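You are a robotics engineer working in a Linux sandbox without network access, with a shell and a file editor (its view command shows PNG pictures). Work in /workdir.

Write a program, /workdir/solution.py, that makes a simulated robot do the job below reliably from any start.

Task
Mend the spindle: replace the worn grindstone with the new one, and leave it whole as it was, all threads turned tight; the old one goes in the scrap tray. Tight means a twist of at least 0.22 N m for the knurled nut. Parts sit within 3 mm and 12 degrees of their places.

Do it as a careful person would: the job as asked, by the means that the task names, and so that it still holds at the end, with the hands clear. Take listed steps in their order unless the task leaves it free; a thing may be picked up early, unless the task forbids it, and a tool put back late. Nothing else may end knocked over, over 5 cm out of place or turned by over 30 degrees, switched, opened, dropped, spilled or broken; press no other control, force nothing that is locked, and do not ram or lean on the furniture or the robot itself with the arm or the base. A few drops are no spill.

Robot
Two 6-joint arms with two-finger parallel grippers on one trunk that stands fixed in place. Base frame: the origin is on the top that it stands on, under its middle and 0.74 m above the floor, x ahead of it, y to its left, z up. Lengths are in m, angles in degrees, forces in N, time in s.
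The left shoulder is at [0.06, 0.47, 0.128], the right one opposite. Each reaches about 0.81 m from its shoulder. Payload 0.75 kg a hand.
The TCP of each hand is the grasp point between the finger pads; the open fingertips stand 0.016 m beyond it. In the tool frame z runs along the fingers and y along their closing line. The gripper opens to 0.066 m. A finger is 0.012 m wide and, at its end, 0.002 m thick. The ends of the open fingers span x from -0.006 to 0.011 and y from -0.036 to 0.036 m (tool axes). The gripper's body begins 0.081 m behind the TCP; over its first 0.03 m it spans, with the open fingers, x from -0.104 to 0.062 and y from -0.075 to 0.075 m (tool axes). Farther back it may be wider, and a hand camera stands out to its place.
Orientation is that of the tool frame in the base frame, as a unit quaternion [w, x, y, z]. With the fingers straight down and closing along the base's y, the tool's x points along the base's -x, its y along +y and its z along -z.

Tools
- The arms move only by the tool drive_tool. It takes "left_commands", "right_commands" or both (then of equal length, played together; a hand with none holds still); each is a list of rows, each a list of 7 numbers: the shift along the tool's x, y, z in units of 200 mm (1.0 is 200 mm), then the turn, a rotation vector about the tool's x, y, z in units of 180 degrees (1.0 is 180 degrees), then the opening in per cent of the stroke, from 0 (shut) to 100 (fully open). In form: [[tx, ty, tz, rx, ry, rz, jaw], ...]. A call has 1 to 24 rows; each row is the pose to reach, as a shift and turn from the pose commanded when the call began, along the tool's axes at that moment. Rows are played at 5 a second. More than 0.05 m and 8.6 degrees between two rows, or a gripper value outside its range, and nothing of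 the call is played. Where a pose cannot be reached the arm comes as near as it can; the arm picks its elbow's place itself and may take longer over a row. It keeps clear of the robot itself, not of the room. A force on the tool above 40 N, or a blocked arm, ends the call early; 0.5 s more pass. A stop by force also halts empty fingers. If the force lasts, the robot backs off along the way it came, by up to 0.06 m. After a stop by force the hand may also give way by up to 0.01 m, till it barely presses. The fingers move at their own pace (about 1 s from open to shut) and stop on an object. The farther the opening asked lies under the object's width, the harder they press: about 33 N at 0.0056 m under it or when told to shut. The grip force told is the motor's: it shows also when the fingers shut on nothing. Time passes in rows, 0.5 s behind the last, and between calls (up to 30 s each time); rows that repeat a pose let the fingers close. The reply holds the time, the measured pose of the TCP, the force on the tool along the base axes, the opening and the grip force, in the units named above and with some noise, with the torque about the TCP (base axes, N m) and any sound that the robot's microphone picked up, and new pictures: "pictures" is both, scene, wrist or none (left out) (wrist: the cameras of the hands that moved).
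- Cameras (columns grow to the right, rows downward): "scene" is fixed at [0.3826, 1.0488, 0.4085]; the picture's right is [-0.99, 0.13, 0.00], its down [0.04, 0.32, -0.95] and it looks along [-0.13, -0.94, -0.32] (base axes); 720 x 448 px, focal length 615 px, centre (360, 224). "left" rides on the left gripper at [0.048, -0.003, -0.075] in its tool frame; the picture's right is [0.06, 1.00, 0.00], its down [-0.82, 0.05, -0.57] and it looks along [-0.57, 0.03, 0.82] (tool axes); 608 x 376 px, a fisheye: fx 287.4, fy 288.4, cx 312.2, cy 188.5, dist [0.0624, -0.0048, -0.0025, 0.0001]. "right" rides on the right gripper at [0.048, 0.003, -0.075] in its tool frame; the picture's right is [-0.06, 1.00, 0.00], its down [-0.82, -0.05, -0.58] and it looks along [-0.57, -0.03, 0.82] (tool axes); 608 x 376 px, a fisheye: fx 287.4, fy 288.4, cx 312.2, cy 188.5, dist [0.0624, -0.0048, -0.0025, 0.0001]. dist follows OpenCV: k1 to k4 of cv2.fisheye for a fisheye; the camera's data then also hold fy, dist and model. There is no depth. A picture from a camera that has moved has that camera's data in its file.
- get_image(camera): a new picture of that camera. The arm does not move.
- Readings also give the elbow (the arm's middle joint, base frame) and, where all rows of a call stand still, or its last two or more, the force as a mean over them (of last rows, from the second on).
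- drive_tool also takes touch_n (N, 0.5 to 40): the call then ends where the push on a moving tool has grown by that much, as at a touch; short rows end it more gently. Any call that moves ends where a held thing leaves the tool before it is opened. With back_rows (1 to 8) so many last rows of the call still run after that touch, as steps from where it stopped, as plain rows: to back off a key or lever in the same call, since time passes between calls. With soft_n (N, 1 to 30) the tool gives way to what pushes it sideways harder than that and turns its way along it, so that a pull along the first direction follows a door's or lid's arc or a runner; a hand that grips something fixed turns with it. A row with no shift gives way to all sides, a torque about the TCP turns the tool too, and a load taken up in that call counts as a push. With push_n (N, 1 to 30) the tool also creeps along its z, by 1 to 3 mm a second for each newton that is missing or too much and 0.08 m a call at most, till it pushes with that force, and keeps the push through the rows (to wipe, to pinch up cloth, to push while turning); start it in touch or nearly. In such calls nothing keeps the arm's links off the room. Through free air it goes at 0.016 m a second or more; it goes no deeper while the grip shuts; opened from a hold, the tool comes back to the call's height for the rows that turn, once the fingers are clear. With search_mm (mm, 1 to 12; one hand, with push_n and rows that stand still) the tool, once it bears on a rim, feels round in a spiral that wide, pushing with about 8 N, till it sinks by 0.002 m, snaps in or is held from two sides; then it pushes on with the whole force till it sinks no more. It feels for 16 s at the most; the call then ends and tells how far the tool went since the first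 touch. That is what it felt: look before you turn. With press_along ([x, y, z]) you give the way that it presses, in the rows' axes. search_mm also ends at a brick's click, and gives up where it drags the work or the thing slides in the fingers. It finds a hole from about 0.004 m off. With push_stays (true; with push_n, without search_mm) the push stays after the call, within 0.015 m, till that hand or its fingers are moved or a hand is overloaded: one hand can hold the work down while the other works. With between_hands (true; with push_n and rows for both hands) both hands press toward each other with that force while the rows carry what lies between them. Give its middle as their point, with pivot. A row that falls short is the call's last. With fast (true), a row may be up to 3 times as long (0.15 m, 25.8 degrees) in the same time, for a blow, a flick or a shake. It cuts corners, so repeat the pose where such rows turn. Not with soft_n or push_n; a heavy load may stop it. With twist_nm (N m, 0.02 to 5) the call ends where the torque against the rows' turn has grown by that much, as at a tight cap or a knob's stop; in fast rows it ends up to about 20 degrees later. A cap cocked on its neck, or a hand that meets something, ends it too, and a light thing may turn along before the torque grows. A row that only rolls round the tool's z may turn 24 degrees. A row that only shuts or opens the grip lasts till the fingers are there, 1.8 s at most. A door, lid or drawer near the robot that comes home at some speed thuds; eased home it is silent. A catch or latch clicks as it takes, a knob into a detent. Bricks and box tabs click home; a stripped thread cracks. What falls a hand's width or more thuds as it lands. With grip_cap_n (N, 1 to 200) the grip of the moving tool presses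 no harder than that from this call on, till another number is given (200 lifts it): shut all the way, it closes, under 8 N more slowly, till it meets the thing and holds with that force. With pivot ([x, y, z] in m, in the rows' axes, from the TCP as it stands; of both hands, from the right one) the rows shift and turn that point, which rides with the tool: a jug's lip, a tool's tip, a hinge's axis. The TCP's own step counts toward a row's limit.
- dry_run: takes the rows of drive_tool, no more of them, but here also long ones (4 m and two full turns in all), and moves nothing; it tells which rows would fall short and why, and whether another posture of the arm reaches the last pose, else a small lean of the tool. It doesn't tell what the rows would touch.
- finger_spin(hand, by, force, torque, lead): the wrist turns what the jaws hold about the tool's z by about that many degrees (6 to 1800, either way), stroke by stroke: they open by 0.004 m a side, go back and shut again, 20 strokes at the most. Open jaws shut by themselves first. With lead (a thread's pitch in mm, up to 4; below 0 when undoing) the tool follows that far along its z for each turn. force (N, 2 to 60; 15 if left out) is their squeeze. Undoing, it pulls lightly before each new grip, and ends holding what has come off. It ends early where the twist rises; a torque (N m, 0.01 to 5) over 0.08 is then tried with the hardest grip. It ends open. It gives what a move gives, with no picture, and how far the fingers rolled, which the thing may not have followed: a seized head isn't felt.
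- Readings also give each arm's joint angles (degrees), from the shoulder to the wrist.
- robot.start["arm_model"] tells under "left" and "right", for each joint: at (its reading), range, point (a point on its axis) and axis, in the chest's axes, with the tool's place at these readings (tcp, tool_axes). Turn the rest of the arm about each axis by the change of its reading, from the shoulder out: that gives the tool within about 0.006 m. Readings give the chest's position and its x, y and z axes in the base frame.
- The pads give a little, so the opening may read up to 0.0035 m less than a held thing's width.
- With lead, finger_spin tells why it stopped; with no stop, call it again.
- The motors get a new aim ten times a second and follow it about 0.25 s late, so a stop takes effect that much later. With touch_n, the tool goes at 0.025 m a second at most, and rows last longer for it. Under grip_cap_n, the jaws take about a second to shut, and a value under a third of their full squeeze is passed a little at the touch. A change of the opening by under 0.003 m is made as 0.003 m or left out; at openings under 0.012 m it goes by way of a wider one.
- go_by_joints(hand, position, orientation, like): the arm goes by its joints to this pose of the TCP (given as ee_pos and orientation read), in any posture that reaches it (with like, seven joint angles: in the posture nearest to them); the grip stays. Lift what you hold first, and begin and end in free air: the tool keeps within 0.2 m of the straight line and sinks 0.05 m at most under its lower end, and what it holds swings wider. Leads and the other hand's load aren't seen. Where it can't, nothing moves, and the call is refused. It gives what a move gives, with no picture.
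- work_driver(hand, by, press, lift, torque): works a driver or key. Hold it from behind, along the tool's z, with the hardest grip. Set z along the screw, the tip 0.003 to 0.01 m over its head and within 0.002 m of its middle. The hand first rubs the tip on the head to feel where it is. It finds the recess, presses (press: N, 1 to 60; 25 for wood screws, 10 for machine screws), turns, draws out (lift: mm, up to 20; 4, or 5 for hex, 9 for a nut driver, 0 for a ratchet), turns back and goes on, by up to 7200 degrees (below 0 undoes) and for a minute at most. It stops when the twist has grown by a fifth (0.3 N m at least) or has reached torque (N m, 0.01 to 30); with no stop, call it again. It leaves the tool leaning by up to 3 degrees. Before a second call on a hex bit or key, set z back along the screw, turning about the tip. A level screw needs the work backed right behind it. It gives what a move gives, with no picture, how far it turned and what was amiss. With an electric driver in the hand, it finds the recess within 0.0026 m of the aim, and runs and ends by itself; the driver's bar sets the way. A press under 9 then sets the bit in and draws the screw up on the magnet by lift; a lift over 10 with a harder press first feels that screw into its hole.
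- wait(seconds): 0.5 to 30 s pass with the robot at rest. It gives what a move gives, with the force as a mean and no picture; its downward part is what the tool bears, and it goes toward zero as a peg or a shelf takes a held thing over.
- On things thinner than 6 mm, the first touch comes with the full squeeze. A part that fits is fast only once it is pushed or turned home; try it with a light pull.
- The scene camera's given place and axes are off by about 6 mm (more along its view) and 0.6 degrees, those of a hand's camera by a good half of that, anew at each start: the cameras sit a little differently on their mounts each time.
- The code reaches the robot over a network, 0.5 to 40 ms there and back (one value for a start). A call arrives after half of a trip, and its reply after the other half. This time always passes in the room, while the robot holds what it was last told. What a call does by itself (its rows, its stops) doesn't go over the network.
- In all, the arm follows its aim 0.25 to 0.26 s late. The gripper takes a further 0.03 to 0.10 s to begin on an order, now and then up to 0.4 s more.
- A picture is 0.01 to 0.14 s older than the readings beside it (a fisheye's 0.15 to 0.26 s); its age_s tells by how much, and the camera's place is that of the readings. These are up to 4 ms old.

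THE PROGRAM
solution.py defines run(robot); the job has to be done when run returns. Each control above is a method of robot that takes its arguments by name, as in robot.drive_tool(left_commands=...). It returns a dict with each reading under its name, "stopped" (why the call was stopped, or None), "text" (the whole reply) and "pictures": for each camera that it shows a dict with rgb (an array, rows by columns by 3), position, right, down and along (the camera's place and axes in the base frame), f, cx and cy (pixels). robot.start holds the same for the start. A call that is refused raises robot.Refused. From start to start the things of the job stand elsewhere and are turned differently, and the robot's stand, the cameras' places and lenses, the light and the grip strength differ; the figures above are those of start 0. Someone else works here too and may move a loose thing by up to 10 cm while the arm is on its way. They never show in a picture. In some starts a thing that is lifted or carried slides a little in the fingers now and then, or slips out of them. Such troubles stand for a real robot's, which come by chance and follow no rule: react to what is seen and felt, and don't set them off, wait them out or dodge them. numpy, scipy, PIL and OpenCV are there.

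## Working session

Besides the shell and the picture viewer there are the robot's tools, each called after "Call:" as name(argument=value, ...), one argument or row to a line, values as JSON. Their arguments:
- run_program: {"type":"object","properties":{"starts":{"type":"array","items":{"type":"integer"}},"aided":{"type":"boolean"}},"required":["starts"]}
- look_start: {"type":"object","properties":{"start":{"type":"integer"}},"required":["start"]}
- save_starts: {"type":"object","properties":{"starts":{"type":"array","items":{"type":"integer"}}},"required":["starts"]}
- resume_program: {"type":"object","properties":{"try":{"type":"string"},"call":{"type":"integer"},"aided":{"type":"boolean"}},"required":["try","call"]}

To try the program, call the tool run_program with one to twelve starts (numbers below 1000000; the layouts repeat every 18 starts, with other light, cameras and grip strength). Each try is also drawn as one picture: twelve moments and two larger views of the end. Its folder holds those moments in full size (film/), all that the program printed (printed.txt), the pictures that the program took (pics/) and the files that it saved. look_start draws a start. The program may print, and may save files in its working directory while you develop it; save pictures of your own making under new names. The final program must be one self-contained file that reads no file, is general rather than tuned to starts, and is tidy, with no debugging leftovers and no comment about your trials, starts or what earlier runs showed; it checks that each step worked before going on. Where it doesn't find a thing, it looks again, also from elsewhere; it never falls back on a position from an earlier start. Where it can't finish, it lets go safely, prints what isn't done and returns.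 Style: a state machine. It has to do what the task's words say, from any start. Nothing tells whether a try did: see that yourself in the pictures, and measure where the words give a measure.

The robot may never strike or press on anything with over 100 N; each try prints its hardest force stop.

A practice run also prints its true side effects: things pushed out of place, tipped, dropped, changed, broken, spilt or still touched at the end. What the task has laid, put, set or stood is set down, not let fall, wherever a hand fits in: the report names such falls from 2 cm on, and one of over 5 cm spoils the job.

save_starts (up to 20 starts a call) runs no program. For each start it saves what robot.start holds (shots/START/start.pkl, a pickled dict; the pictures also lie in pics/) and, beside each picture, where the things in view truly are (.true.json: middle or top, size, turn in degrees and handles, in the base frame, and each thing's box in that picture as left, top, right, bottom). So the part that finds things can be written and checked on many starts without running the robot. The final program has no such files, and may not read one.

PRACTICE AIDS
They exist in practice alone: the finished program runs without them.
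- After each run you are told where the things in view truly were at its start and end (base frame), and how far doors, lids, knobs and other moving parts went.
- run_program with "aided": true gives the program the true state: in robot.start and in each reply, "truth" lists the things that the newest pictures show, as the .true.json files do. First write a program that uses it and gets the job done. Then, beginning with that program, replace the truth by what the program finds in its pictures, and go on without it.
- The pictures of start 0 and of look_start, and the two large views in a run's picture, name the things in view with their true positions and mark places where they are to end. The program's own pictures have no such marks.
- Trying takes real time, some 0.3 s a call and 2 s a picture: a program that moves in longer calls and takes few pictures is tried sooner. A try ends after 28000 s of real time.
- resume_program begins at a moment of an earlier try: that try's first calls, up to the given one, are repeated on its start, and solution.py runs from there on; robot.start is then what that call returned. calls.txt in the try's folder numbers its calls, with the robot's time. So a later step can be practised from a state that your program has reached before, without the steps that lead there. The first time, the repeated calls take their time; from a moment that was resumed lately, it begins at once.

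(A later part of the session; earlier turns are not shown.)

View /workdir/view/a.png

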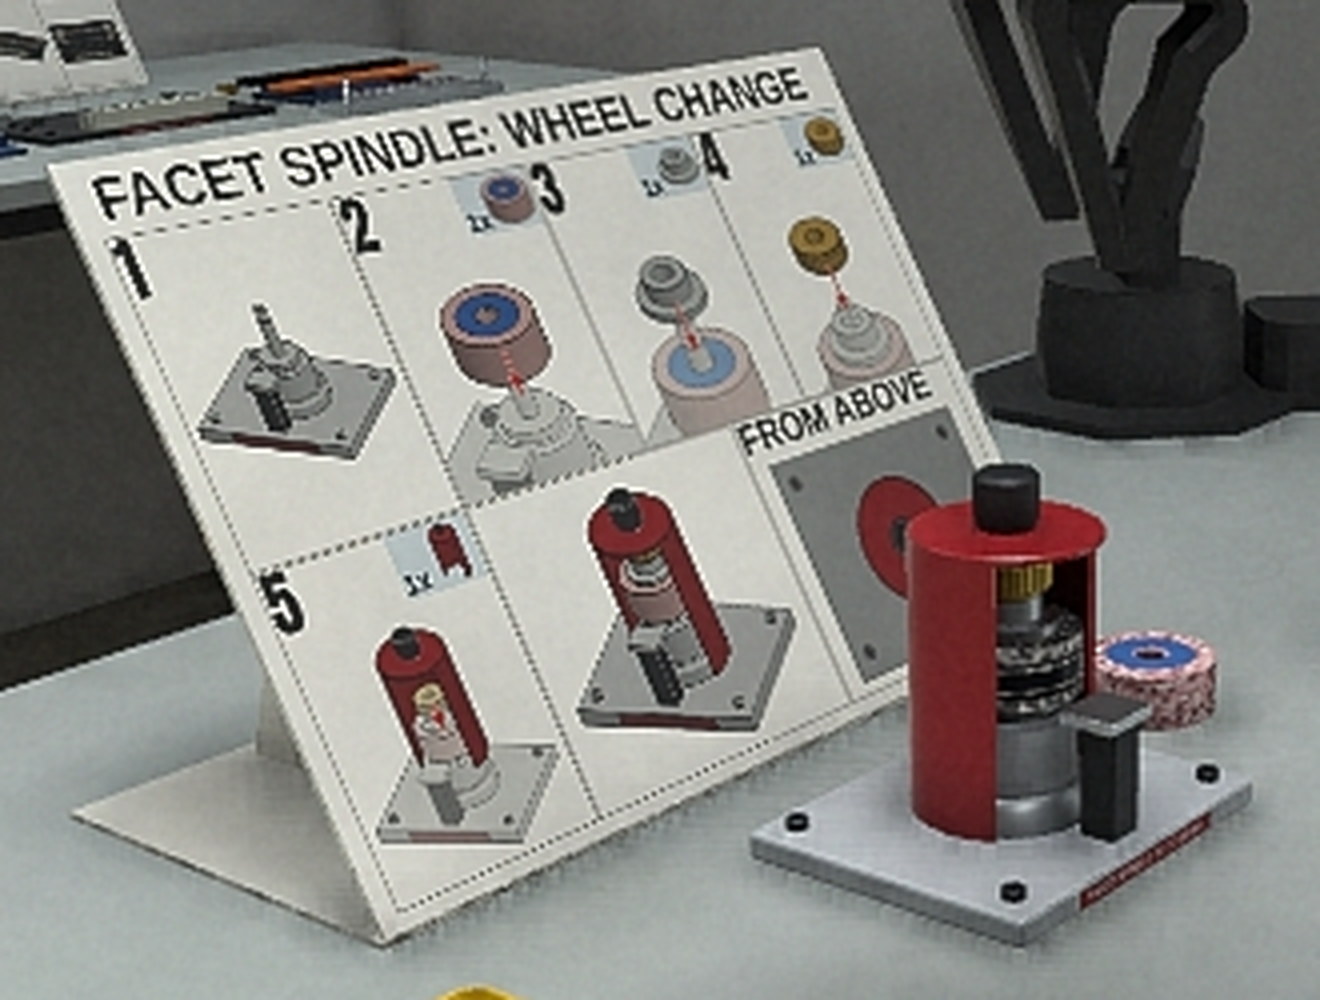

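View /workdir/view/scenes0.png

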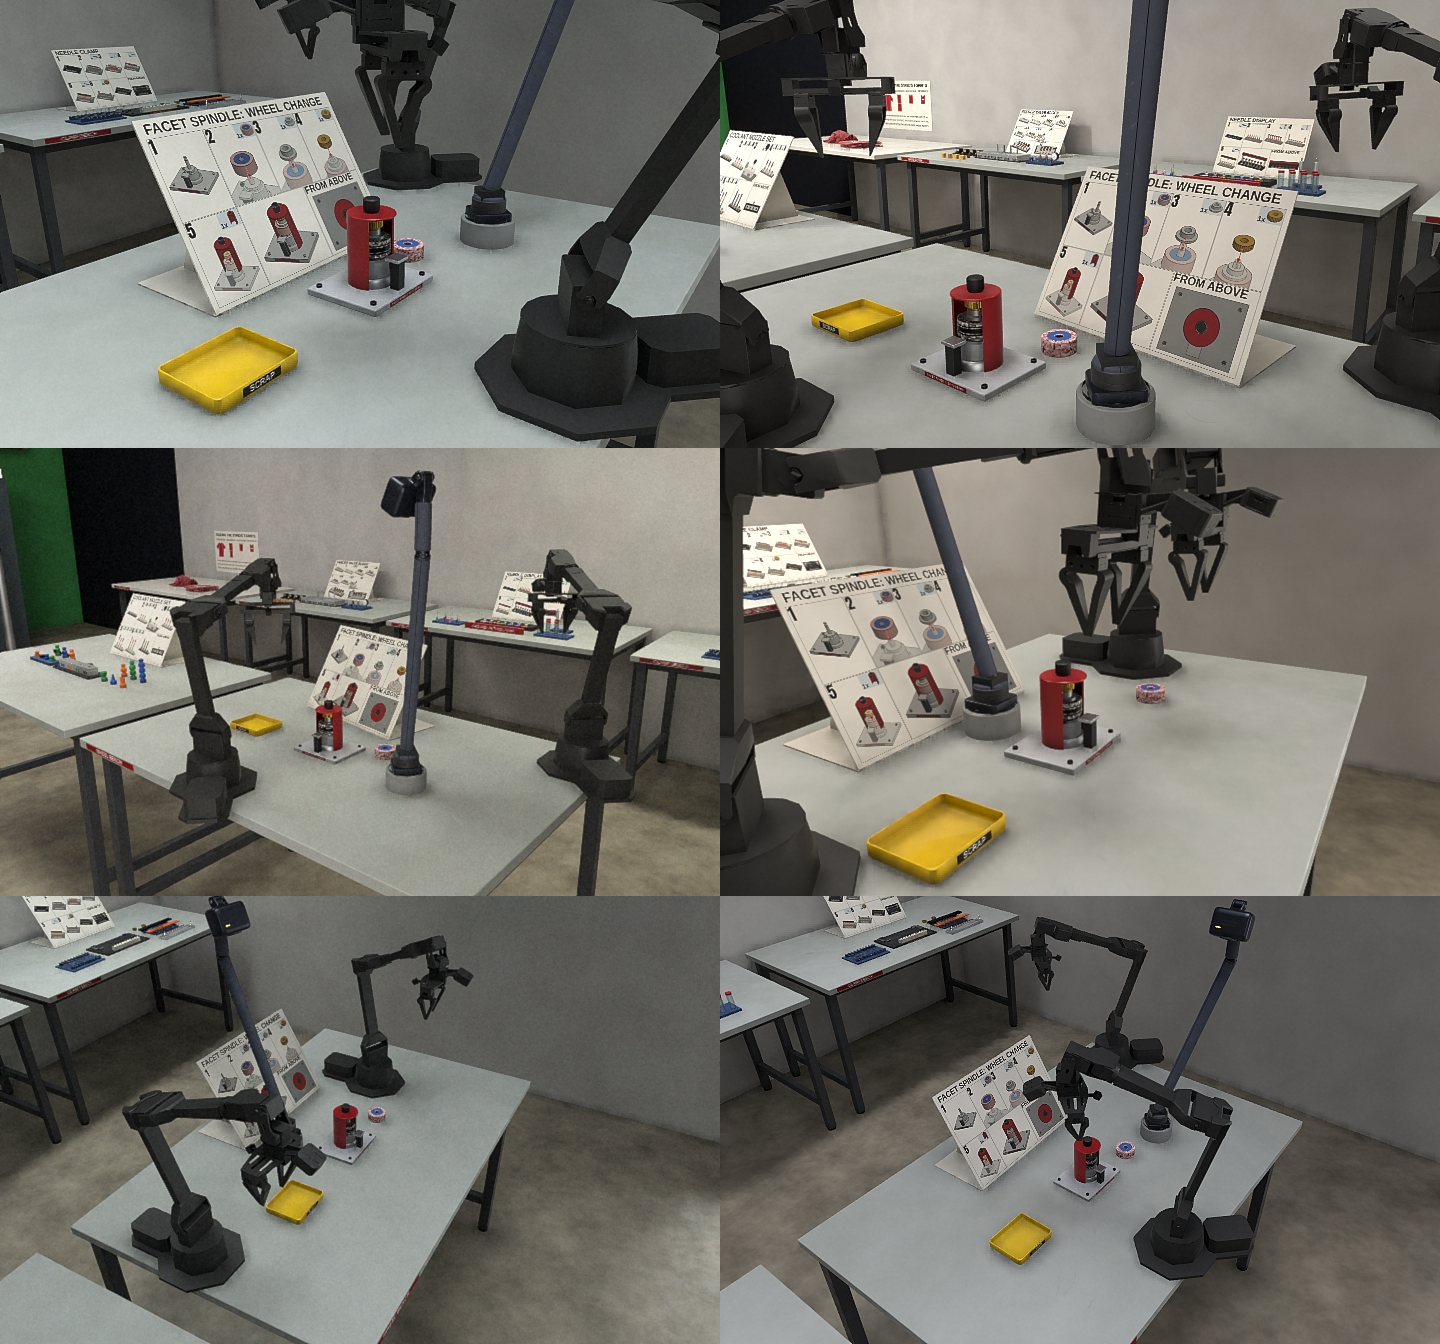

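View /workdir/view/scenes1.png

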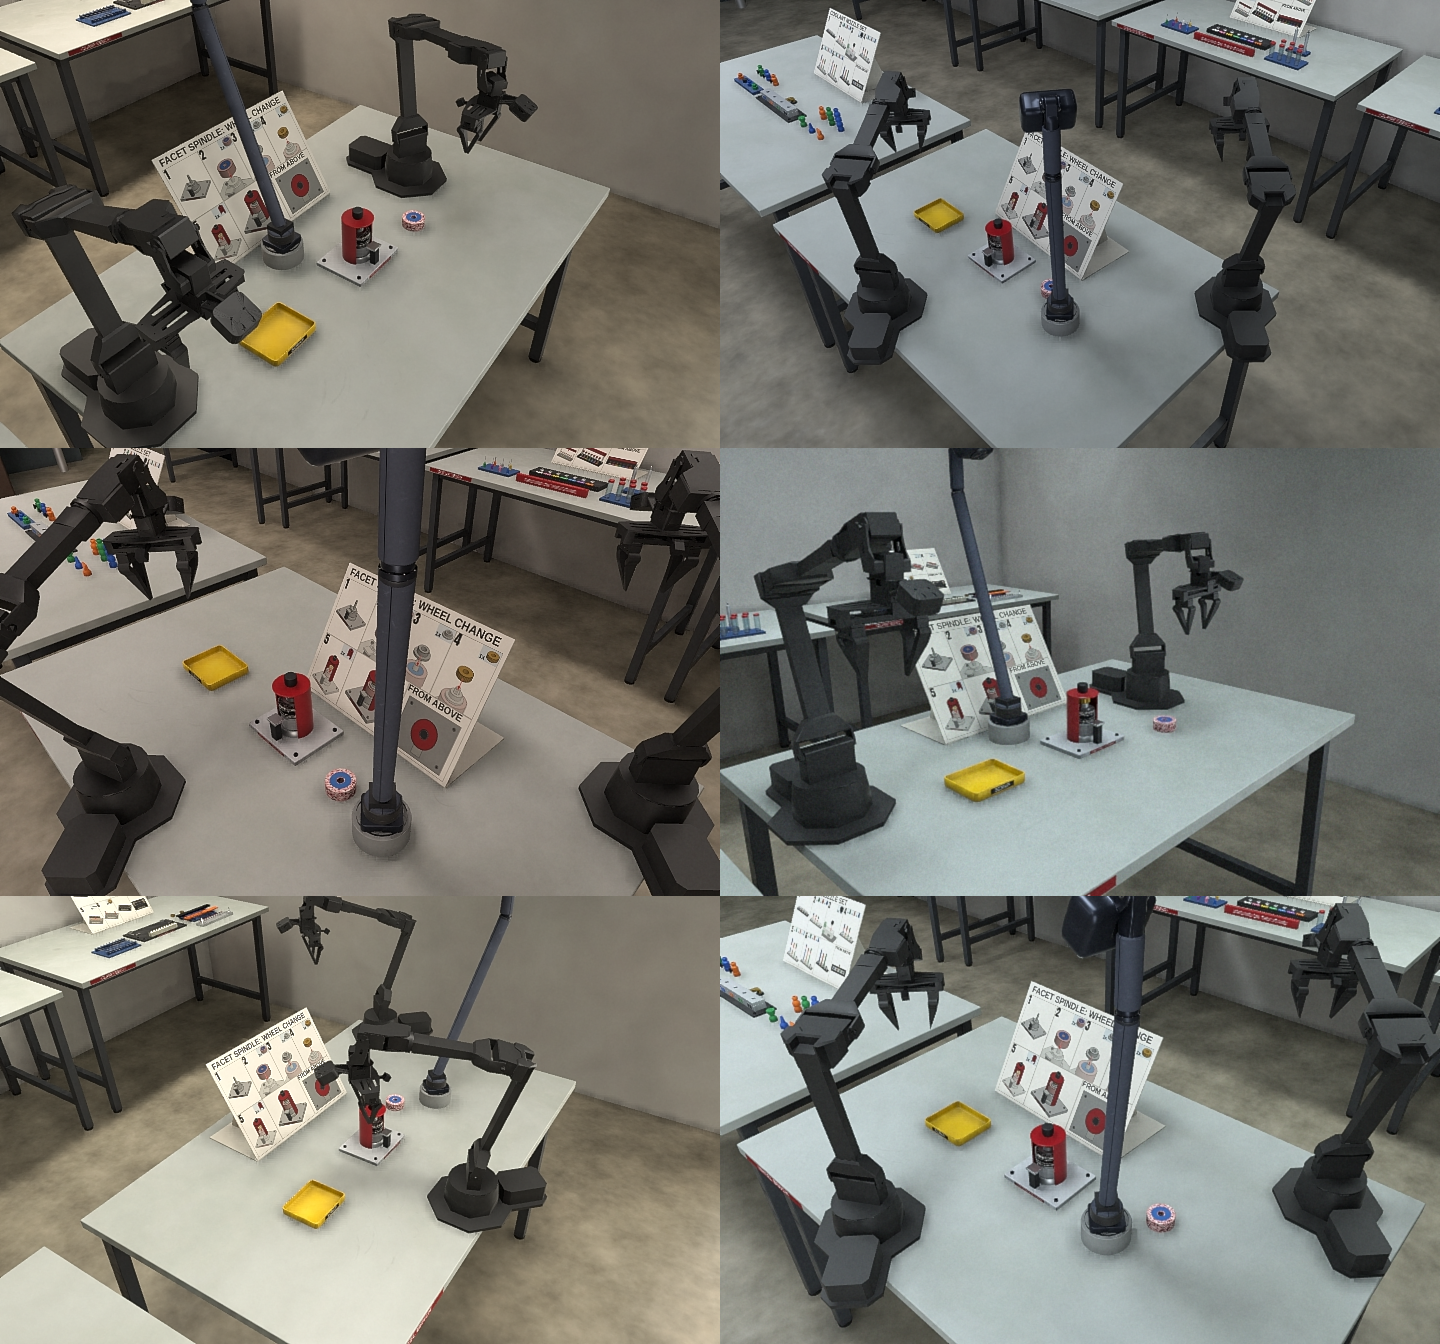

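View /workdir/view/scenes2.png

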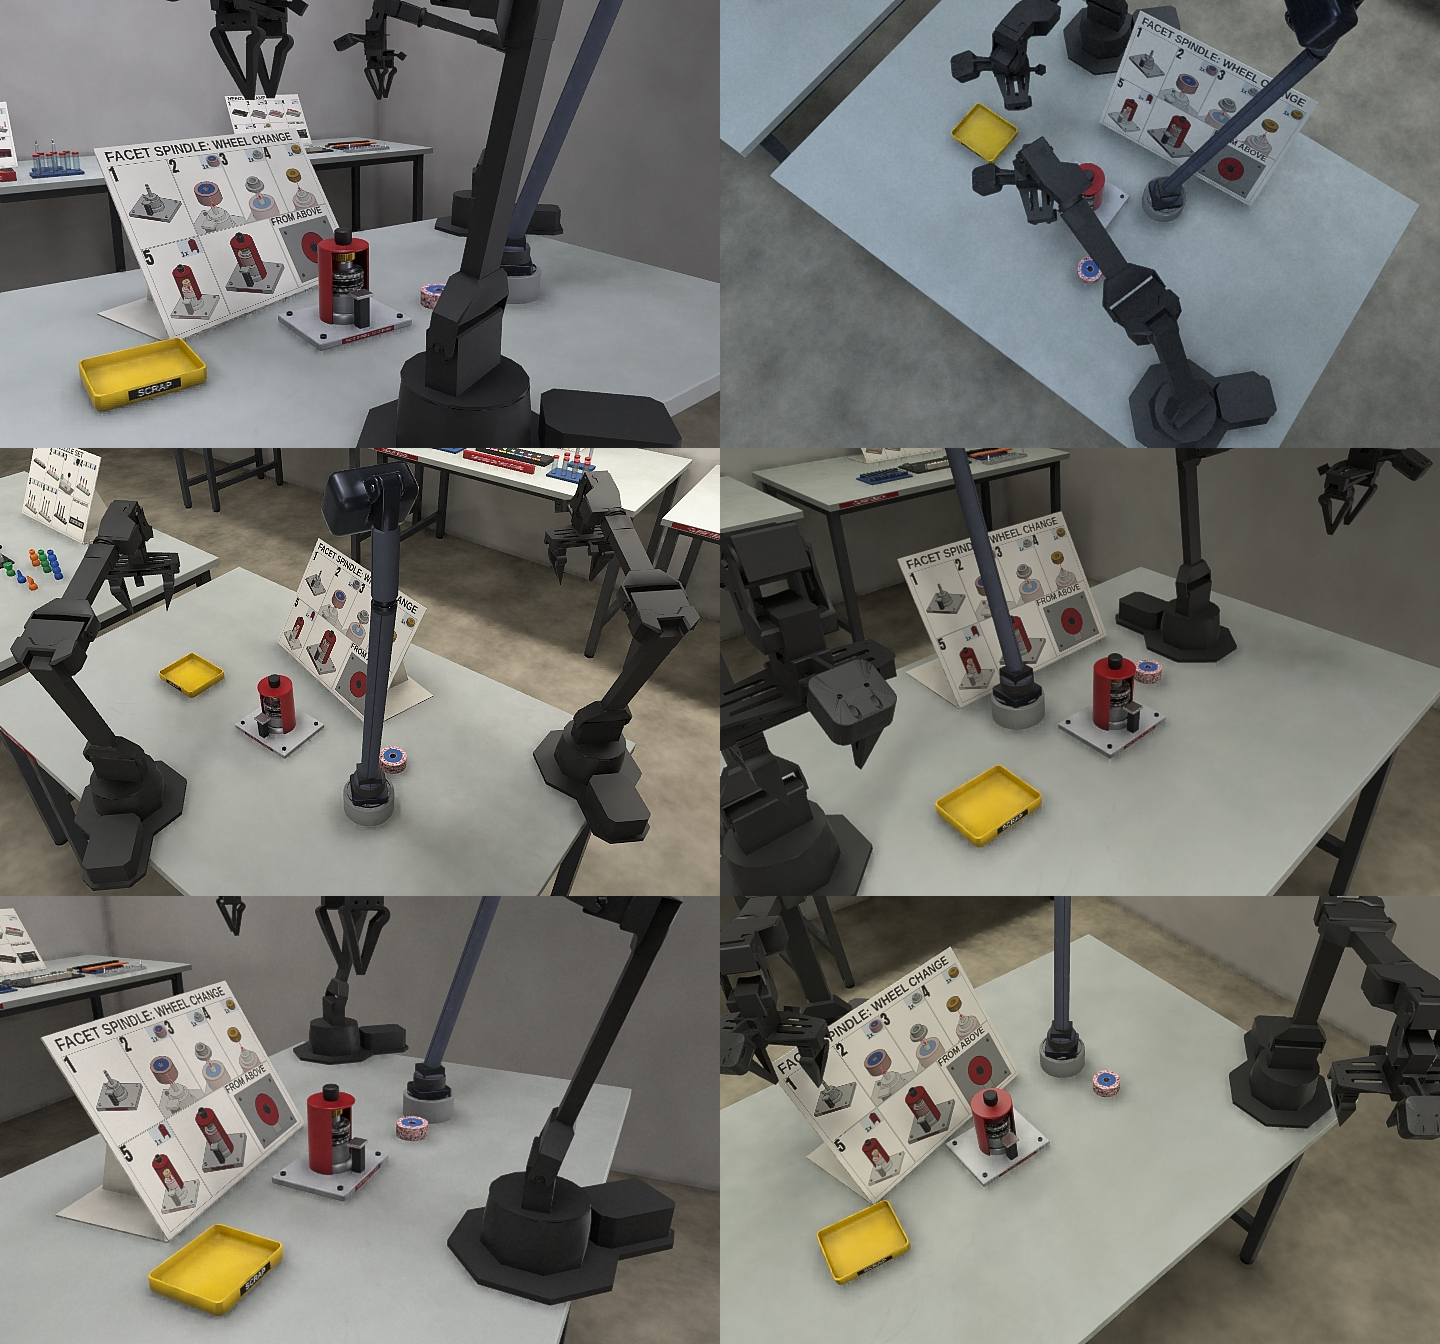

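```bash
cd /workdir && python3 -c "
import json,pickle
for s in range(18):
    T={}
    for c in ['scene','left','right']:
        for t in json.load(open(f'shots/{s}/pics/000_{c}.true.json'))['things']:
            if 'centre' in t: T[t['name']]=t
    d=pickle.load(open(f'shots/{s}/start.pkl','rb'))
    print(s,'L',d['left_ee_pos'],'R',d['right_ee_pos'],'cam',d['pictures']['scene']['position'], d['pictures']['scene']['f'], d['chest position'])
    for n in sorted(T):
        t=T[n]; print('    ',n,t['centre'],t['size'],t['yaw'],t['foot_top_z'])
"
```

```text
0 L [0.2636, 0.4046, 0.2927] R [0.3006, -0.4699, 0.3252] cam [0.3826 1.0488 0.4085] 615.4 [0.0, 0.0001, 0.1279]
     clamp flange [0.247, 0.177, 0.093] [0.04, 0.04, 0.014] -135.0 [0.086, 0.1]
     knurled nut [0.247, 0.177, 0.107] [0.034, 0.034, 0.014] -135.0 [0.1, 0.114]
     leaflet [0.398, 0.029, 0.133] [0.42, 0.193, 0.265] -136.0 [0.0, 0.265]
     new grindstone [0.165, 0.057, 0.013] [0.058, 0.058, 0.025] 56.0 [0.0, 0.025]
     scrap tray [0.453, 0.396, 0.011] [0.13, 0.11, 0.022] -135.0 [0.0, 0.022]
     wheel guard [0.248, 0.177, 0.08] [0.077, 0.076, 0.135] -135.0 [0.012, 0.147]
     worn grindstone [0.247, 0.177, 0.074] [0.058, 0.058, 0.025] -135.0 [0.061, 0.086]
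1 L [0.2544, 0.3634, 0.3328] R [0.3009, -0.4697, 0.3252] cam [-0.7002  0.1425  0.4238] 615.4 [-0.0, 0.0, 0.128]
     clamp flange [0.177, 0.177, 0.093] [0.04, 0.04, 0.014] -135.0 [0.086, 0.1]
     knurled nut [0.177, 0.177, 0.107] [0.034, 0.034, 0.014] -135.0 [0.1, 0.114]
     leaflet [0.289, -0.129, 0.133] [0.42, 0.193, 0.265] -140.0 [0.0, 0.265]
     new grindstone [0.23, 0.049, 0.013] [0.058, 0.058, 0.025] -135.0 [0.0, 0.025]
     scrap tray [0.382, 0.396, 0.011] [0.13, 0.11, 0.022] -135.0 [0.0, 0.022]
     wheel guard [0.177, 0.177, 0.08] [0.077, 0.076, 0.135] -135.0 [0.012, 0.147]
     worn grindstone [0.177, 0.177, 0.074] [0.058, 0.058, 0.025] -135.0 [0.061, 0.086]
2 L [0.3078, 0.3353, 0.3136] R [0.3007, -0.4696, 0.3255] cam [-1.3673  0.2254  0.6694] 615.4 [0.0001, 0.0, 0.128]
     clamp flange [0.247, 0.177, 0.093] [0.04, 0.04, 0.014] -135.0 [0.086, 0.1]
     knurled nut [0.247, 0.177, 0.107] [0.034, 0.034, 0.014] -135.0 [0.1, 0.114]
     leaflet [0.527, 0.04, 0.133] [0.42, 0.193, 0.265] -146.0 [0.0, 0.265]
     new grindstone [0.192, 0.027, 0.013] [0.058, 0.058, 0.025] 18.0 [0.0, 0.025]
     scrap tray [0.453, 0.396, 0.011] [0.13, 0.11, 0.022] -135.0 [0.0, 0.022]
     wheel guard [0.248, 0.177, 0.08] [0.077, 0.076, 0.135] -135.0 [0.012, 0.147]
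     worn grindstone [0.247, 0.177, 0.074] [0.058, 0.058, 0.025] -135.0 [0.061, 0.086]
3 L [0.3342, 0.1126, 0.2642] R [0.3133, -0.1623, 0.2656] cam [ 0.6066 -0.7274  0.4001] 560.0 [0.0001, 0.0001, 0.1278]
     clamp flange [0.15, 0.0, 0.093] [0.04, 0.04, 0.014] 90.0 [0.086, 0.1]
     knurled nut [0.15, 0.0, 0.107] [0.034, 0.034, 0.014] 90.0 [0.1, 0.114]
     new grindstone [0.183, 0.276, 0.013] [0.058, 0.058, 0.025] -14.0 [0.0, 0.025]
     scrap tray [0.16, -0.3, 0.011] [0.13, 0.11, 0.022] 90.0 [0.0, 0.022]
     wheel guard [0.15, 0.0, 0.08] [0.077, 0.076, 0.135] 90.0 [0.012, 0.147]
     worn grindstone [0.15, 0.0, 0.074] [0.058, 0.058, 0.025] 90.0 [0.061, 0.086]
4 L [0.2892, 0.3736, 0.3721] R [0.3007, -0.4692, 0.3249] cam [ 0.8875 -1.2086  1.155 ] 615.4 [0.0, 0.0, 0.1277]
     clamp flange [0.15, 0.1, 0.093] [0.04, 0.04, 0.014] 90.0 [0.086, 0.1]
     new grindstone [0.169, 0.275, 0.013] [0.058, 0.058, 0.025] -93.0 [0.0, 0.025]
     scrap tray [0.16, -0.2, 0.011] [0.13, 0.11, 0.022] 90.0 [0.0, 0.022]
     wheel guard [0.15, 0.1, 0.08] [0.077, 0.076, 0.135] 90.0 [0.012, 0.147]
     worn grindstone [0.15, 0.1, 0.074] [0.058, 0.058, 0.025] 90.0 [0.061, 0.086]
5 L [0.3036, 0.3639, 0.3383] R [0.3009, -0.4699, 0.3249] cam [0.4494 1.5026 1.2225] 615.4 [0.0001, 0.0, 0.128]
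     clamp flange [0.247, 0.177, 0.093] [0.04, 0.04, 0.014] -135.0 [0.086, 0.1]
     new grindstone [0.115, 0.082, 0.013] [0.058, 0.058, 0.025] 161.0 [0.0, 0.025]
     scrap tray [0.453, 0.396, 0.011] [0.13, 0.11, 0.022] -135.0 [0.0, 0.022]
     wheel guard [0.248, 0.177, 0.08] [0.077, 0.076, 0.135] -135.0 [0.012, 0.147]
     worn grindstone [0.247, 0.177, 0.074] [0.058, 0.058, 0.025] -135.0 [0.061, 0.086]
6 L [0.3127, 0.3348, 0.2661] R [0.3006, -0.4701, 0.3251] cam [ 0.8067 -0.7935  0.9847] 615.4 [-0.0001, -0.0, 0.128]
     clamp flange [0.15, 0.1, 0.093] [0.04, 0.04, 0.014] 90.0 [0.086, 0.1]
     new grindstone [0.189, 0.289, 0.013] [0.058, 0.058, 0.025] 136.0 [0.0, 0.025]
     scrap tray [0.16, -0.2, 0.011] [0.13, 0.11, 0.022] 90.0 [0.0, 0.022]
     wheel guard [0.15, 0.1, 0.08] [0.077, 0.076, 0.135] 90.0 [0.012, 0.147]
     worn grindstone [0.15, 0.1, 0.074] [0.058, 0.058, 0.025] 90.0 [0.061, 0.086]
7 L [0.3643, 0.4256, 0.3205] R [0.301, -0.4696, 0.3256] cam [-1.1204 -0.0348  1.2095] 615.4 [0.0001, 0.0001, 0.1281]
     clamp flange [0.247, 0.177, 0.093] [0.04, 0.04, 0.014] -135.0 [0.086, 0.1]
     new grindstone [0.112, 0.027, 0.013] [0.058, 0.058, 0.025] -164.0 [0.0, 0.025]
     scrap tray [0.453, 0.396, 0.011] [0.13, 0.11, 0.022] -135.0 [0.0, 0.022]
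     wheel guard [0.248, 0.177, 0.08] [0.077, 0.076, 0.135] -135.0 [0.012, 0.147]
     worn grindstone [0.247, 0.177, 0.074] [0.058, 0.058, 0.025] -135.0 [0.061, 0.086]
8 L [0.2489, 0.3779, 0.3324] R [0.3008, -0.4702, 0.325] cam [-0.5454  0.0155  0.7536] 519.8 [-0.0002, -0.0002, 0.128]
     clamp flange [0.247, 0.177, 0.093] [0.04, 0.04, 0.014] -135.0 [0.086, 0.1]
     new grindstone [0.092, 0.074, 0.013] [0.058, 0.058, 0.025] -5.0 [0.0, 0.025]
     scrap tray [0.453, 0.396, 0.011] [0.13, 0.11, 0.022] -135.0 [0.0, 0.022]
     wheel guard [0.248, 0.177, 0.08] [0.077, 0.076, 0.135] -135.0 [0.012, 0.147]
     worn grindstone [0.247, 0.177, 0.074] [0.058, 0.058, 0.025] -135.0 [0.061, 0.086]
9 L [0.2891, 0.3457, 0.2664] R [0.3005, -0.4702, 0.3252] cam [ 1.0869 -0.8993  0.5592] 615.4 [-0.0, -0.0, 0.1281]
     clamp flange [0.15, 0.1, 0.093] [0.04, 0.04, 0.014] 90.0 [0.086, 0.1]
     knurled nut [0.15, 0.1, 0.107] [0.034, 0.034, 0.014] 90.0 [0.1, 0.114]
     new grindstone [0.239, 0.307, 0.013] [0.058, 0.058, 0.025] 34.0 [0.0, 0.025]
     scrap tray [0.16, -0.2, 0.011] [0.13, 0.11, 0.022] 90.0 [0.0, 0.022]
     wheel guard [0.15, 0.1, 0.08] [0.077, 0.076, 0.135] 90.0 [0.012, 0.147]
     worn grindstone [0.15, 0.1, 0.074] [0.058, 0.058, 0.025] 90.0 [0.061, 0.086]
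10 L [0.3146, 0.3772, 0.2667] R [0.3007, -0.4698, 0.3253] cam [0.5968 1.546  1.1056] 615.4 [-0.0001, 0.0001, 0.128]
     clamp flange [0.247, 0.177, 0.093] [0.04, 0.04, 0.014] -135.0 [0.086, 0.1]
     new grindstone [0.133, 0.004, 0.013] [0.058, 0.058, 0.025] 78.0 [0.0, 0.025]
     scrap tray [0.453, 0.396, 0.011] [0.13, 0.11, 0.022] -135.0 [0.0, 0.022]
     wheel guard [0.248, 0.177, 0.08] [0.077, 0.076, 0.135] -135.0 [0.012, 0.147]
     worn grindstone [0.247, 0.177, 0.074] [0.058, 0.058, 0.025] -135.0 [0.061, 0.086]
11 L [0.3699, 0.3831, 0.2978] R [0.3007, -0.4701, 0.3252] cam [-0.8301  0.1013  0.9171] 615.4 [-0.0, -0.0002, 0.1278]
     clamp flange [0.177, 0.106, 0.093] [0.04, 0.04, 0.014] -135.0 [0.086, 0.1]
     leaflet [0.435, 0.031, 0.133] [0.42, 0.193, 0.265] -138.0 [0.0, 0.265]
     new grindstone [0.029, -0.114, 0.013] [0.058, 0.058, 0.025] -49.0 [0.0, 0.025]
     scrap tray [0.382, 0.325, 0.011] [0.13, 0.11, 0.022] -135.0 [0.0, 0.022]
     wheel guard [0.177, 0.106, 0.08] [0.077, 0.076, 0.135] -135.0 [0.012, 0.147]
     worn grindstone [0.177, 0.106, 0.074] [0.058, 0.058, 0.025] -135.0 [0.061, 0.086]
12 L [0.3056, 0.3453, 0.3549] R [0.3009, -0.4696, 0.3251] cam [0.0437 1.0168 0.3719] 615.4 [0.0001, 0.0001, 0.128]
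     clamp flange [0.247, 0.177, 0.093] [0.04, 0.04, 0.014] -135.0 [0.086, 0.1]
     knurled nut [0.247, 0.177, 0.107] [0.034, 0.034, 0.014] -135.0 [0.1, 0.114]
     leaflet [0.46, 0.069, 0.133] [0.42, 0.193, 0.265] -116.0 [0.0, 0.265]
     new grindstone [0.115, 0.068, 0.013] [0.058, 0.058, 0.025] -106.0 [0.0, 0.025]
     scrap tray [0.453, 0.396, 0.011] [0.13, 0.11, 0.022] -135.0 [0.0, 0.022]
     wheel guard [0.248, 0.177, 0.08] [0.077, 0.076, 0.135] -135.0 [0.012, 0.147]
     worn grindstone [0.247, 0.177, 0.074] [0.058, 0.058, 0.025] -135.0 [0.061, 0.086]
13 L [0.2823, 0.0569, 0.2646] R [0.2994, -0.1862, 0.2656] cam [0.291  0.4879 1.362 ] 615.4 [-0.0003, -0.0001, 0.1281]
     leaflet [-0.107, -0.167, 0.133] [0.42, 0.193, 0.265] 139.0 [0.0, 0.265]
     new grindstone [0.198, 0.14, 0.013] [0.058, 0.058, 0.025] 20.0 [0.0, 0.025]
     scrap tray [0.396, -0.24, 0.011] [0.13, 0.11, 0.022] 135.0 [0.0, 0.022]
     wheel guard [0.177, -0.036, 0.08] [0.077, 0.076, 0.135] 135.0 [0.012, 0.147]
     worn grindstone [0.177, -0.035, 0.074] [0.058, 0.058, 0.025] 135.0 [0.061, 0.086]
14 L [0.3172, 0.4171, 0.3037] R [0.3007, -0.4697, 0.3252] cam [-0.7956  0.0974  0.9733] 615.4 [0.0001, -0.0002, 0.1281]
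     clamp flange [0.247, 0.177, 0.093] [0.04, 0.04, 0.014] -135.0 [0.086, 0.1]
     new grindstone [0.108, -0.063, 0.013] [0.058, 0.058, 0.025] -173.0 [0.0, 0.025]
     scrap tray [0.453, 0.396, 0.011] [0.13, 0.11, 0.022] -135.0 [0.0, 0.022]
     wheel guard [0.248, 0.177, 0.08] [0.077, 0.076, 0.135] -135.0 [0.012, 0.147]
     worn grindstone [0.247, 0.177, 0.074] [0.058, 0.058, 0.025] -135.0 [0.061, 0.086]
15 L [0.3398, 0.485, 0.3417] R [0.3004, -0.4698, 0.3248] cam [ 0.7442 -0.6075  0.6842] 615.4 [-0.0001, 0.0, 0.128]
     clamp flange [0.15, 0.1, 0.093] [0.04, 0.04, 0.014] 90.0 [0.086, 0.1]
     new grindstone [0.091, 0.278, 0.013] [0.058, 0.058, 0.025] -117.0 [0.0, 0.025]
     scrap tray [0.16, -0.2, 0.011] [0.13, 0.11, 0.022] 90.0 [0.0, 0.022]
     wheel guard [0.15, 0.1, 0.08] [0.077, 0.076, 0.135] 90.0 [0.012, 0.147]
     worn grindstone [0.15, 0.1, 0.074] [0.058, 0.058, 0.025] 90.0 [0.061, 0.086]
16 L [0.2602, 0.3282, 0.3596] R [0.3009, -0.4694, 0.3254] cam [0.4863 1.0518 0.4703] 615.4 [0.0001, -0.0, 0.1279]
     clamp flange [0.247, 0.177, 0.093] [0.04, 0.04, 0.014] -135.0 [0.086, 0.1]
     knurled nut [0.247, 0.177, 0.107] [0.034, 0.034, 0.014] -135.0 [0.1, 0.114]
     leaflet [0.453, 0.085, 0.133] [0.42, 0.193, 0.265] -128.0 [0.0, 0.265]
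     new grindstone [0.069, 0.082, 0.013] [0.058, 0.058, 0.025] 17.0 [0.0, 0.025]
     scrap tray [0.453, 0.396, 0.011] [0.13, 0.11, 0.022] -135.0 [0.0, 0.022]
     wheel guard [0.248, 0.177, 0.08] [0.077, 0.076, 0.135] -135.0 [0.012, 0.147]
     worn grindstone [0.247, 0.177, 0.074] [0.058, 0.058, 0.025] -135.0 [0.061, 0.086]
17 L [0.3969, 0.4695, 0.292] R [0.3755, -0.3654, 0.2957] cam [0.9695 0.1036 0.9144] 595.4 [0.0001, 0.0, 0.1279]
     clamp flange [0.248, -0.106, 0.093] [0.04, 0.04, 0.014] 135.0 [0.086, 0.1]
     leaflet [0.174, -0.282, 0.133] [0.42, 0.193, 0.265] 149.0 [0.0, 0.265]
     new grindstone [0.073, 0.101, 0.013] [0.058, 0.058, 0.025] -167.0 [0.0, 0.025]
     scrap tray [0.481, -0.301, 0.011] [0.13, 0.11, 0.022] 127.0 [0.0, 0.022]
     wheel guard [0.247, -0.106, 0.08] [0.077, 0.076, 0.135] 135.0 [0.012, 0.147]
     worn grindstone [0.248, -0.106, 0.074] [0.058, 0.058, 0.025] 135.0 [0.061, 0.086]
```

```bash
mkdir -p /workdir/dev && cd /workdir && cat > dev/base0.py <<'EOF'
import numpy as np, pickle, time
from scipy.spatial.transform import Rotation as Rot
np.set_printoptions(precision=4, suppress=True, linewidth=160)
def qR(q): return Rot.from_quat([q[1],q[2],q[3],q[0]]).as_matrix()
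def Rq(R):
    q=Rot.from_matrix(R).as_quat(); return [q[3],q[0],q[1],q[2]]
def Rz(d): return Rot.from_euler('z',d,degrees=True).as_matrix()
def Ry(d): return Rot.from_euler('y',d,degrees=True).as_matrix()
def Rx(d): return Rot.from_euler('x',d,degrees=True).as_matrix()
DOWN=np.diag([-1.,1.,-1.])
def down(yaw,pitch=0): return Rz(yaw)@Ry(pitch)@DOWN
LOG=[]
def save():
    pickle.dump(LOG,open('log.pkl','wb'))
class Arm:
    def __init__(s,robot,side):
        s.robot=robot; s.side=side; s.r=robot.start
        s.p=np.array(s.r[side+'_ee_pos']); s.R=qR(s.r[side+'_orientation']); s.jaw=100
    def pos(s): return np.array(s.r[s.side+'_ee_pos'])
    def rot(s): return qR(s.r[s.side+'_orientation'])
    def note(s,tag,r,full=False):
        s.r=r; h=s.side
        LOG.append((tag,s.p.copy(),s.R.copy(),dict(r)))
        e=Rot.from_matrix(s.rot()@s.R.T).as_rotvec(degrees=True)
        print(f"{tag:10s} t={r['t']:.1f} p={s.pos()} err={np.round((s.pos()-s.p)*1000,1)} rerr={np.round(e,1)} F={r[h+'_wrist_force']} T={r[h+'_ft_torque']} w={r[h+'_width']} g={r[h+'_gripper_force']} stop={r['stopped']}")
        if full: print(r['text'])
        return r
    def move(s,p=None,R=None,jaw=None,step=0.03,astep=8.0,hold=0,tag='',full=False,**kw):
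        p=s.p if p is None else np.array(p,float); R=s.R if R is None else R
        if jaw is not None: s.jaw=jaw
        while True:
            d=s.R.T@(p-s.p); rv=Rot.from_matrix(s.R.T@R).as_rotvec()
            n=max(1,int(np.ceil(np.linalg.norm(d)/step)),int(np.ceil(np.degrees(np.linalg.norm(rv))/astep)))
            m=min(n,24-hold)
            rows=[list(d*k/n/0.2)+list(rv*k/n/np.pi)+[s.jaw] for k in range(1,m+1)]
            if m==n: rows+=[rows[-1]]*hold
            r=s.robot.drive_tool(**{s.side+'_commands':[[float(x) for x in w] for w in rows]},**kw)
            s.p=s.p+s.R@d*m/n; s.R=s.R@Rot.from_rotvec(rv*m/n).as_matrix()
            s.note(tag,r,full)
            if m==n or r['stopped']: return r
    def pic(s,tag,cam=None):
        r=s.robot.get_image(camera=cam or s.side)
        LOG.append((tag,s.p.copy(),s.R.copy(),dict(r)))
        return r
def truth(r,name):
    for t in r.get('truth',[]):
        if t['name']==name and 'centre' in t: return t
EOF
cat > dev/e1.py <<'EOF'
def run(robot):
    print(robot.start.keys()); print(robot.start.get('truth'))
    print([m for m in dir(robot) if not m.startswith('_')])
    a=Arm(robot,'left')
    S=np.array([0.247,0.177,0])
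    a.move(S+[0,0,0.30],down(-45),tag='over',full=True)
    r=a.pic('p1'); print(r['text']); print(r.keys())
    a.move(S+[0,0,0.22],down(-45),tag='over2',hold=2); a.pic('p2')
    a.move(S+[0,0,0.18],down(-45),tag='over3',hold=2); a.pic('p3')
    a.move(S+[0,0,0.22],down(-45),tag='over2',hold=2)
    a.move(S+[-0.05,0.05,0.22],down(-45),tag='back',hold=2); a.pic('p4')
    a.move(S+[-0.07,0.07,0.13],down(-45),tag='back',hold=2); a.pic('p5')
    a.move(S+[-0.07,0.07,0.22],down(-45),tag='back',hold=2)
    a.move([0.165,0.07,0.22],down(-45),tag='stone',hold=2); a.pic('p6')
    a.move([0.16,0.07,0.12],down(-60),tag='stone',hold=2); a.pic('p7')
    print(robot.dry_run(left_commands=[[0,0,-0.2,0,0,0,100],[-3,0,-0.2,0,0,0,100]]))
    r=robot.wait(seconds=1); a.note('wait',r,True)
    save()
EOF
cat dev/base0.py dev/e1.py > solution.py
```

```text
(no output)
```

Call:
run_program(
  starts=[0],
  aided=true,
)

```text
start 0: the program ran to its end; ended at 16 s after 18 calls; force stops 0; side effects: none; picture: runs/002_start0/film.png
truly, at the start (base frame, m): new grindstone middle [0.165, 0.057, 0.013], turned 56.0 degrees; clamp flange middle [0.247, 0.177, 0.093], turned -135.0 degrees; knurled nut middle [0.247, 0.177, 0.107], turned -135.0 degrees; wheel guard middle [0.248, 0.177, 0.08], turned -135.0 degrees; worn grindstone middle [0.247, 0.177, 0.074], turned -135.0 degrees; scrap tray top [0.453, 0.396, 0.004], turned -135.0 degrees; scrap tray middle [0.453, 0.396, 0.011], turned -135.0 degrees; leaflet middle [0.398, 0.029, 0.133], turned -136.0 degrees
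truly, at the end (base frame, m): new grindstone middle [0.165, 0.057, 0.013], turned 56.0 degrees; clamp flange middle [0.247, 0.177, 0.093], turned -135.0 degrees; knurled nut middle [0.247, 0.177, 0.107], turned -135.0 degrees; wheel guard middle [0.248, 0.177, 0.08], turned -135.0 degrees; worn grindstone middle [0.247, 0.177, 0.074], turned -135.0 degrees; scrap tray top [0.453, 0.396, 0.004], turned -135.0 degrees; leaflet middle [0.398, 0.029, 0.133], turned -136.0 degrees
-0.3  2.  -3.8] rerr=[ 0.6 -0.3  0.1] F=[-2.2, 6.5, -3.9] T=[-0.21, -0.06, -0.02] w=0.066 g=0.0 stop=None
stone      t=14.9 p=[0.1618 0.0706 0.1183] err=[ 1.8  0.6 -1.7] rerr=[ 0.3 -0.3 -0.3] F=[0.1, -0.2, 1.9] T=[0.1, -0.05, -0.01] w=0.066 g=0.1 stop=None
{'stopped': None, 'text': 'left hand would fall short: row 2 (row 2: the arm is stretched; short by 0.446 m and 0.0 degrees; no clear posture reaches the last pose from here)', 'left hand would fall short': 'row 2 (row 2: the arm is stretched; short by 0.446 m and 0.0 degrees; no clear posture reaches the last pose from here)', 'truth': [{'name': 'new grindstone', 'centre': [0.165, 0.057, 0.013], 'size': [0.058, 0.058, 0.025], 'yaw': 56.0, 'tilt': 0, 'foot_top_z': [0.0, 0.025]}, {'name': 'clamp flange', 'centre': [0.247, 0.177, 0.093], 'size': [0.04, 0.04, 0.014], 'yaw': -135.0, 'tilt': 0, 'foot_top_z': [0.086, 0.1]}, {'name': 'knurled nut', 'centre': [0.247, 0.177, 0.107], 'size': [0.034, 0.034, 0.014], 'yaw': -135.0, 'tilt': 0, 'foot_top_z': [0.1, 0.114]}, {'name': 'wheel guard', 'centre': [0.248, 0.177, 0.08], 'size': [0.077, 0.076, 0.135], 'yaw': -135.0, 'tilt': 0, 'foot_top_z': [0.012, 0.147]}, {'name': 'worn grindstone', 'centre': [0.247, 0.177, 0.074], 'size': [0.058, 0.058, 0.025], 'yaw': -135.0, 'tilt': 0, 'foot_top_z': [0.061, 0.086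]}, {'name': 'scrap tray', 'top': [0.453, 0.396, 0.004], 'size': [0.12, 0.1], 'yaw': -135.0}, {'name': 'leaflet', 'centre': [0.398, 0.029, 0.133], 'size': [0.42, 0.193, 0.265], 'yaw': -136.0, 'tilt': 0, 'foot_top_z': [0.0, 0.265]}], 'pictures': {}}
wait       t=16.5 p=[0.1618 0.0708 0.118 ] err=[ 1.8  0.8 -2. ] rerr=[ 0.3 -0.3 -0.3] F=[1.2, -0.8, 1.8] T=[0.05, -0.04, -0.02] w=0.066 g=0.1 stop=None
t: 16.5
left_ee_pos: [0.1618, 0.0708, 0.118]
left_orientation: [0.001, 0.502, 0.865, 0.004]
left_wrist_force: [1.2, -0.8, 1.8]
left_mean force: [-0.02, -0.06, 2.0]
left_ft_torque: [0.05, -0.04, -0.02]
left_width: 0.066
left_gripper_force: 0.1
left_joint angles: [75.9, 13.2, 0.0, 94.0, -0.5, 73.1, 15.8]
left_elbow: [0.0909, 0.3469, 0.4071]
right_ee_pos: [0.3006, -0.47, 0.3253]
right_orientation: [-0.005, 0.001, 1.0, 0.0]
right_wrist_force: [-0.5, 0.1, -0.7]
right_mean force: [-0.63, -0.09, -0.21]
right_ft_torque: [0.02, -0.01, 0.01]
right_width: 0.066
right_gripper_force: 0.0
right_joint angles: [0.1, -19.1, 0.0, 90.8, 0.0, 109.0, 0.1]
right_elbow: [0.0183, -0.4701, 0.4312]
chest position: [0.0, 0.0001, 0.1279]
chest axes: [[1.0, 0.0, 0.0], [0.0, 1.0, 0.0], [0.0, 0.0, 1.0]]
```

```bash
cd /workdir && ls -R runs/002_start0 | head -50; cut -c1-230 runs/002_start0/printed.txt | grep -v '^right_\|^chest' | head -50; cat runs/002_start0/calls.txt | cut -c1-200
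```

```text
runs/002_start0:
calls.txt
film
film.png
log.pkl
pics
printed.txt
solution.py

runs/002_start0/film:
00_0s.png
01_0s.png
02_5s.png
03_5s.png
04_5s.png
05_11s.png
06_11s.png
07_16s.png
08_16s.png
09_16s.png
10_16s.png
11_16s.png

runs/002_start0/pics:
000_left.json
000_left.png
000_right.json
000_right.png
000_scene.json
000_scene.png
002_left.json
002_left.png
004_left.json
004_left.png
007_left.json
007_left.png
010_left.json
010_left.png
012_left.json
012_left.png
016_left.json
016_left.png
018_left.json
018_left.png
dict_keys(['stopped', 'text', 't', 'left_ee_pos', 'left_orientation', 'left_wrist_force', 'left_ft_torque', 'left_width', 'left_gripper_force', 'left_joint angles', 'left_elbow', 'right_ee_pos', 'right_orientation', 'right_wrist_f
[{'name': 'new grindstone', 'centre': [0.165, 0.057, 0.013], 'size': [0.058, 0.058, 0.025], 'yaw': 56.0, 'tilt': 0, 'foot_top_z': [0.0, 0.025]}, {'name': 'clamp flange', 'centre': [0.247, 0.177, 0.093], 'size': [0.04, 0.04, 0.014]
['Refused', 'start']
over       t=2.2 p=[0.247  0.179  0.3001] err=[0.  2.  0.1] rerr=[ 0.6 -0.1  0.3] F=[-2.4, 3.5, -5.8] T=[-0.15, -0.06, -0.03] w=0.066 g=0.1 stop=None
t: 2.2
left_ee_pos: [0.247, 0.179, 0.3001]
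left_orientation: [-0.001, 0.38, 0.925, 0.005]
left_wrist_force: [-2.4, 3.5, -5.8]
left_ft_torque: [-0.15, -0.06, -0.03]
left_width: 0.066
left_gripper_force: 0.1
left_joint angles: [57.5, -0.7, 0.0, 77.0, -0.4, 104.1, 12.6]
left_elbow: [0.0901, 0.423, 0.4288]
left joints allow a turn about the tool's z of: [180.0, -160.0]
taken
dict_keys(['stopped', 'text', 'taken', 'truth', 'pictures'])
over2      t=3.7 p=[0.2477 0.1752 0.2168] err=[ 0.7 -1.8 -3.2] rerr=[1.2 0.1 0.1] F=[3.9, -5.7, 2.3] T=[0.12, 0.18, 0.0] w=0.066 g=0.0 stop=None
over3      t=5.0 p=[0.2471 0.1756 0.1804] err=[ 0.1 -1.4  0.4] rerr=[ 0.3 -0.2 -0. ] F=[1.0, -2.3, 3.0] T=[0.23, 0.06, 0.0] w=0.066 g=0.0 stop=None
over2      t=6.3 p=[0.2486 0.1767 0.2126] err=[ 1.6 -0.3 -7.4] rerr=[ 1.4  0.3 -0. ] F=[-0.4, 1.3, -3.7] T=[-0.1, -0.14, -0.02] w=0.066 g=0.1 stop=None
back       t=7.8 p=[0.1997 0.2264 0.2184] err=[ 2.7 -0.6 -1.6] rerr=[ 0.7 -0.1 -0. ] F=[2.8, -5.3, 3.1] T=[0.07, -0.04, -0.02] w=0.066 g=0.1 stop=None
back       t=9.6 p=[0.1787 0.2453 0.1307] err=[ 1.7 -1.7  0.7] rerr=[ 0.6 -0.1 -0. ] F=[2.5, -2.8, 2.0] T=[0.21, 0.04, -0.03] w=0.066 g=0.1 stop=None
back       t=11.1 p=[0.1781 0.2467 0.2127] err=[ 1.1 -0.3 -7.3] rerr=[1.2 0.1 0.1] F=[0.5, 0.0, -4.0] T=[-0.13, -0.15, -0.03] w=0.066 g=0.0 stop=None
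stone      t=13.2 p=[0.1647 0.072  0.2162] err=[-0.3  2.  -3.8] rerr=[ 0.6 -0.3  0.1] F=[-2.2, 6.5, -3.9] T=[-0.21, -0.06, -0.02] w=0.066 g=0.0 stop=None
stone      t=14.9 p=[0.1618 0.0706 0.1183] err=[ 1.8  0.6 -1.7] rerr=[ 0.3 -0.3 -0.3] F=[0.1, -0.2, 1.9] T=[0.1, -0.05, -0.01] w=0.066 g=0.1 stop=None
{'stopped': None, 'text': 'left hand would fall short: row 2 (row 2: the arm is stretched; short by 0.446 m and 0.0 degrees; no clear posture reaches the last pose from here)', 'left hand would fall short': 'row 2 (row 2: the arm 
wait       t=16.5 p=[0.1618 0.0708 0.118 ] err=[ 1.8  0.8 -2. ] rerr=[ 0.3 -0.3 -0.3] F=[1.2, -0.8, 1.8] T=[0.05, -0.04, -0.02] w=0.066 g=0.1 stop=None
t: 16.5
left_ee_pos: [0.1618, 0.0708, 0.118]
left_orientation: [0.001, 0.502, 0.865, 0.004]
left_wrist_force: [1.2, -0.8, 1.8]
left_mean force: [-0.02, -0.06, 2.0]
left_ft_torque: [0.05, -0.04, -0.02]
left_width: 0.066
left_gripper_force: 0.1
left_joint angles: [75.9, 13.2, 0.0, 94.0, -0.5, 73.1, 15.8]
left_elbow: [0.0909, 0.3469, 0.4071]
1 2.2 s drive_tool
2 2.2 s get_image
3 3.7 s drive_tool
4 3.7 s get_image
5 5.0 s drive_tool
6 5.0 s get_image
7 6.3 s drive_tool
8 7.8 s drive_tool
9 7.8 s get_image
10 9.6 s drive_tool
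11 9.6 s get_image
12 11.1 s drive_tool
13 13.2 s drive_tool
14 13.2 s get_image
15 14.9 s drive_tool
16 14.9 s get_image
17 15.0 s dry_run
18 16.5 s wait
```

```bash
cd /workdir && cat > dev/mont.py <<'EOF'
import sys
from PIL import Image, ImageDraw
def mont(files,out,cols=2,scale=1.0,crop=None):
    ims=[Image.open(f).convert('RGB') for f in files]
    if crop: ims=[i.crop(crop) for i in ims]
    ims=[i.resize((int(i.width*scale),int(i.height*scale)),Image.LANCZOS) for i in ims]
    w=max(i.width for i in ims); h=max(i.height for i in ims)
    M=Image.new('RGB',(w*cols,h*((len(ims)+cols-1)//cols)))
    for k,i in enumerate(ims):
        ImageDraw.Draw(i).text((3,3),files[k].split('/')[-1],fill=(255,255,0))
        M.paste(i,((k%cols)*w,(k//cols)*h))
    M.save(out)
if __name__=='__main__':
    a=sys.argv[1:]; cols=int(a[0]); scale=float(a[1]); crop=None
    if ',' in a[2]: crop=tuple(map(int,a[2].split(','))); a.pop(2)
    mont(a[2:],'view/m.png',cols,scale,crop)
EOF
P=runs/002_start0/pics; python3 dev/mont.py 2 1.2 $P/002_left.png $P/004_left.png $P/007_left.png $P/010_left.png $P/012_left.png $P/018_left.png
```

```text
(no output)
```

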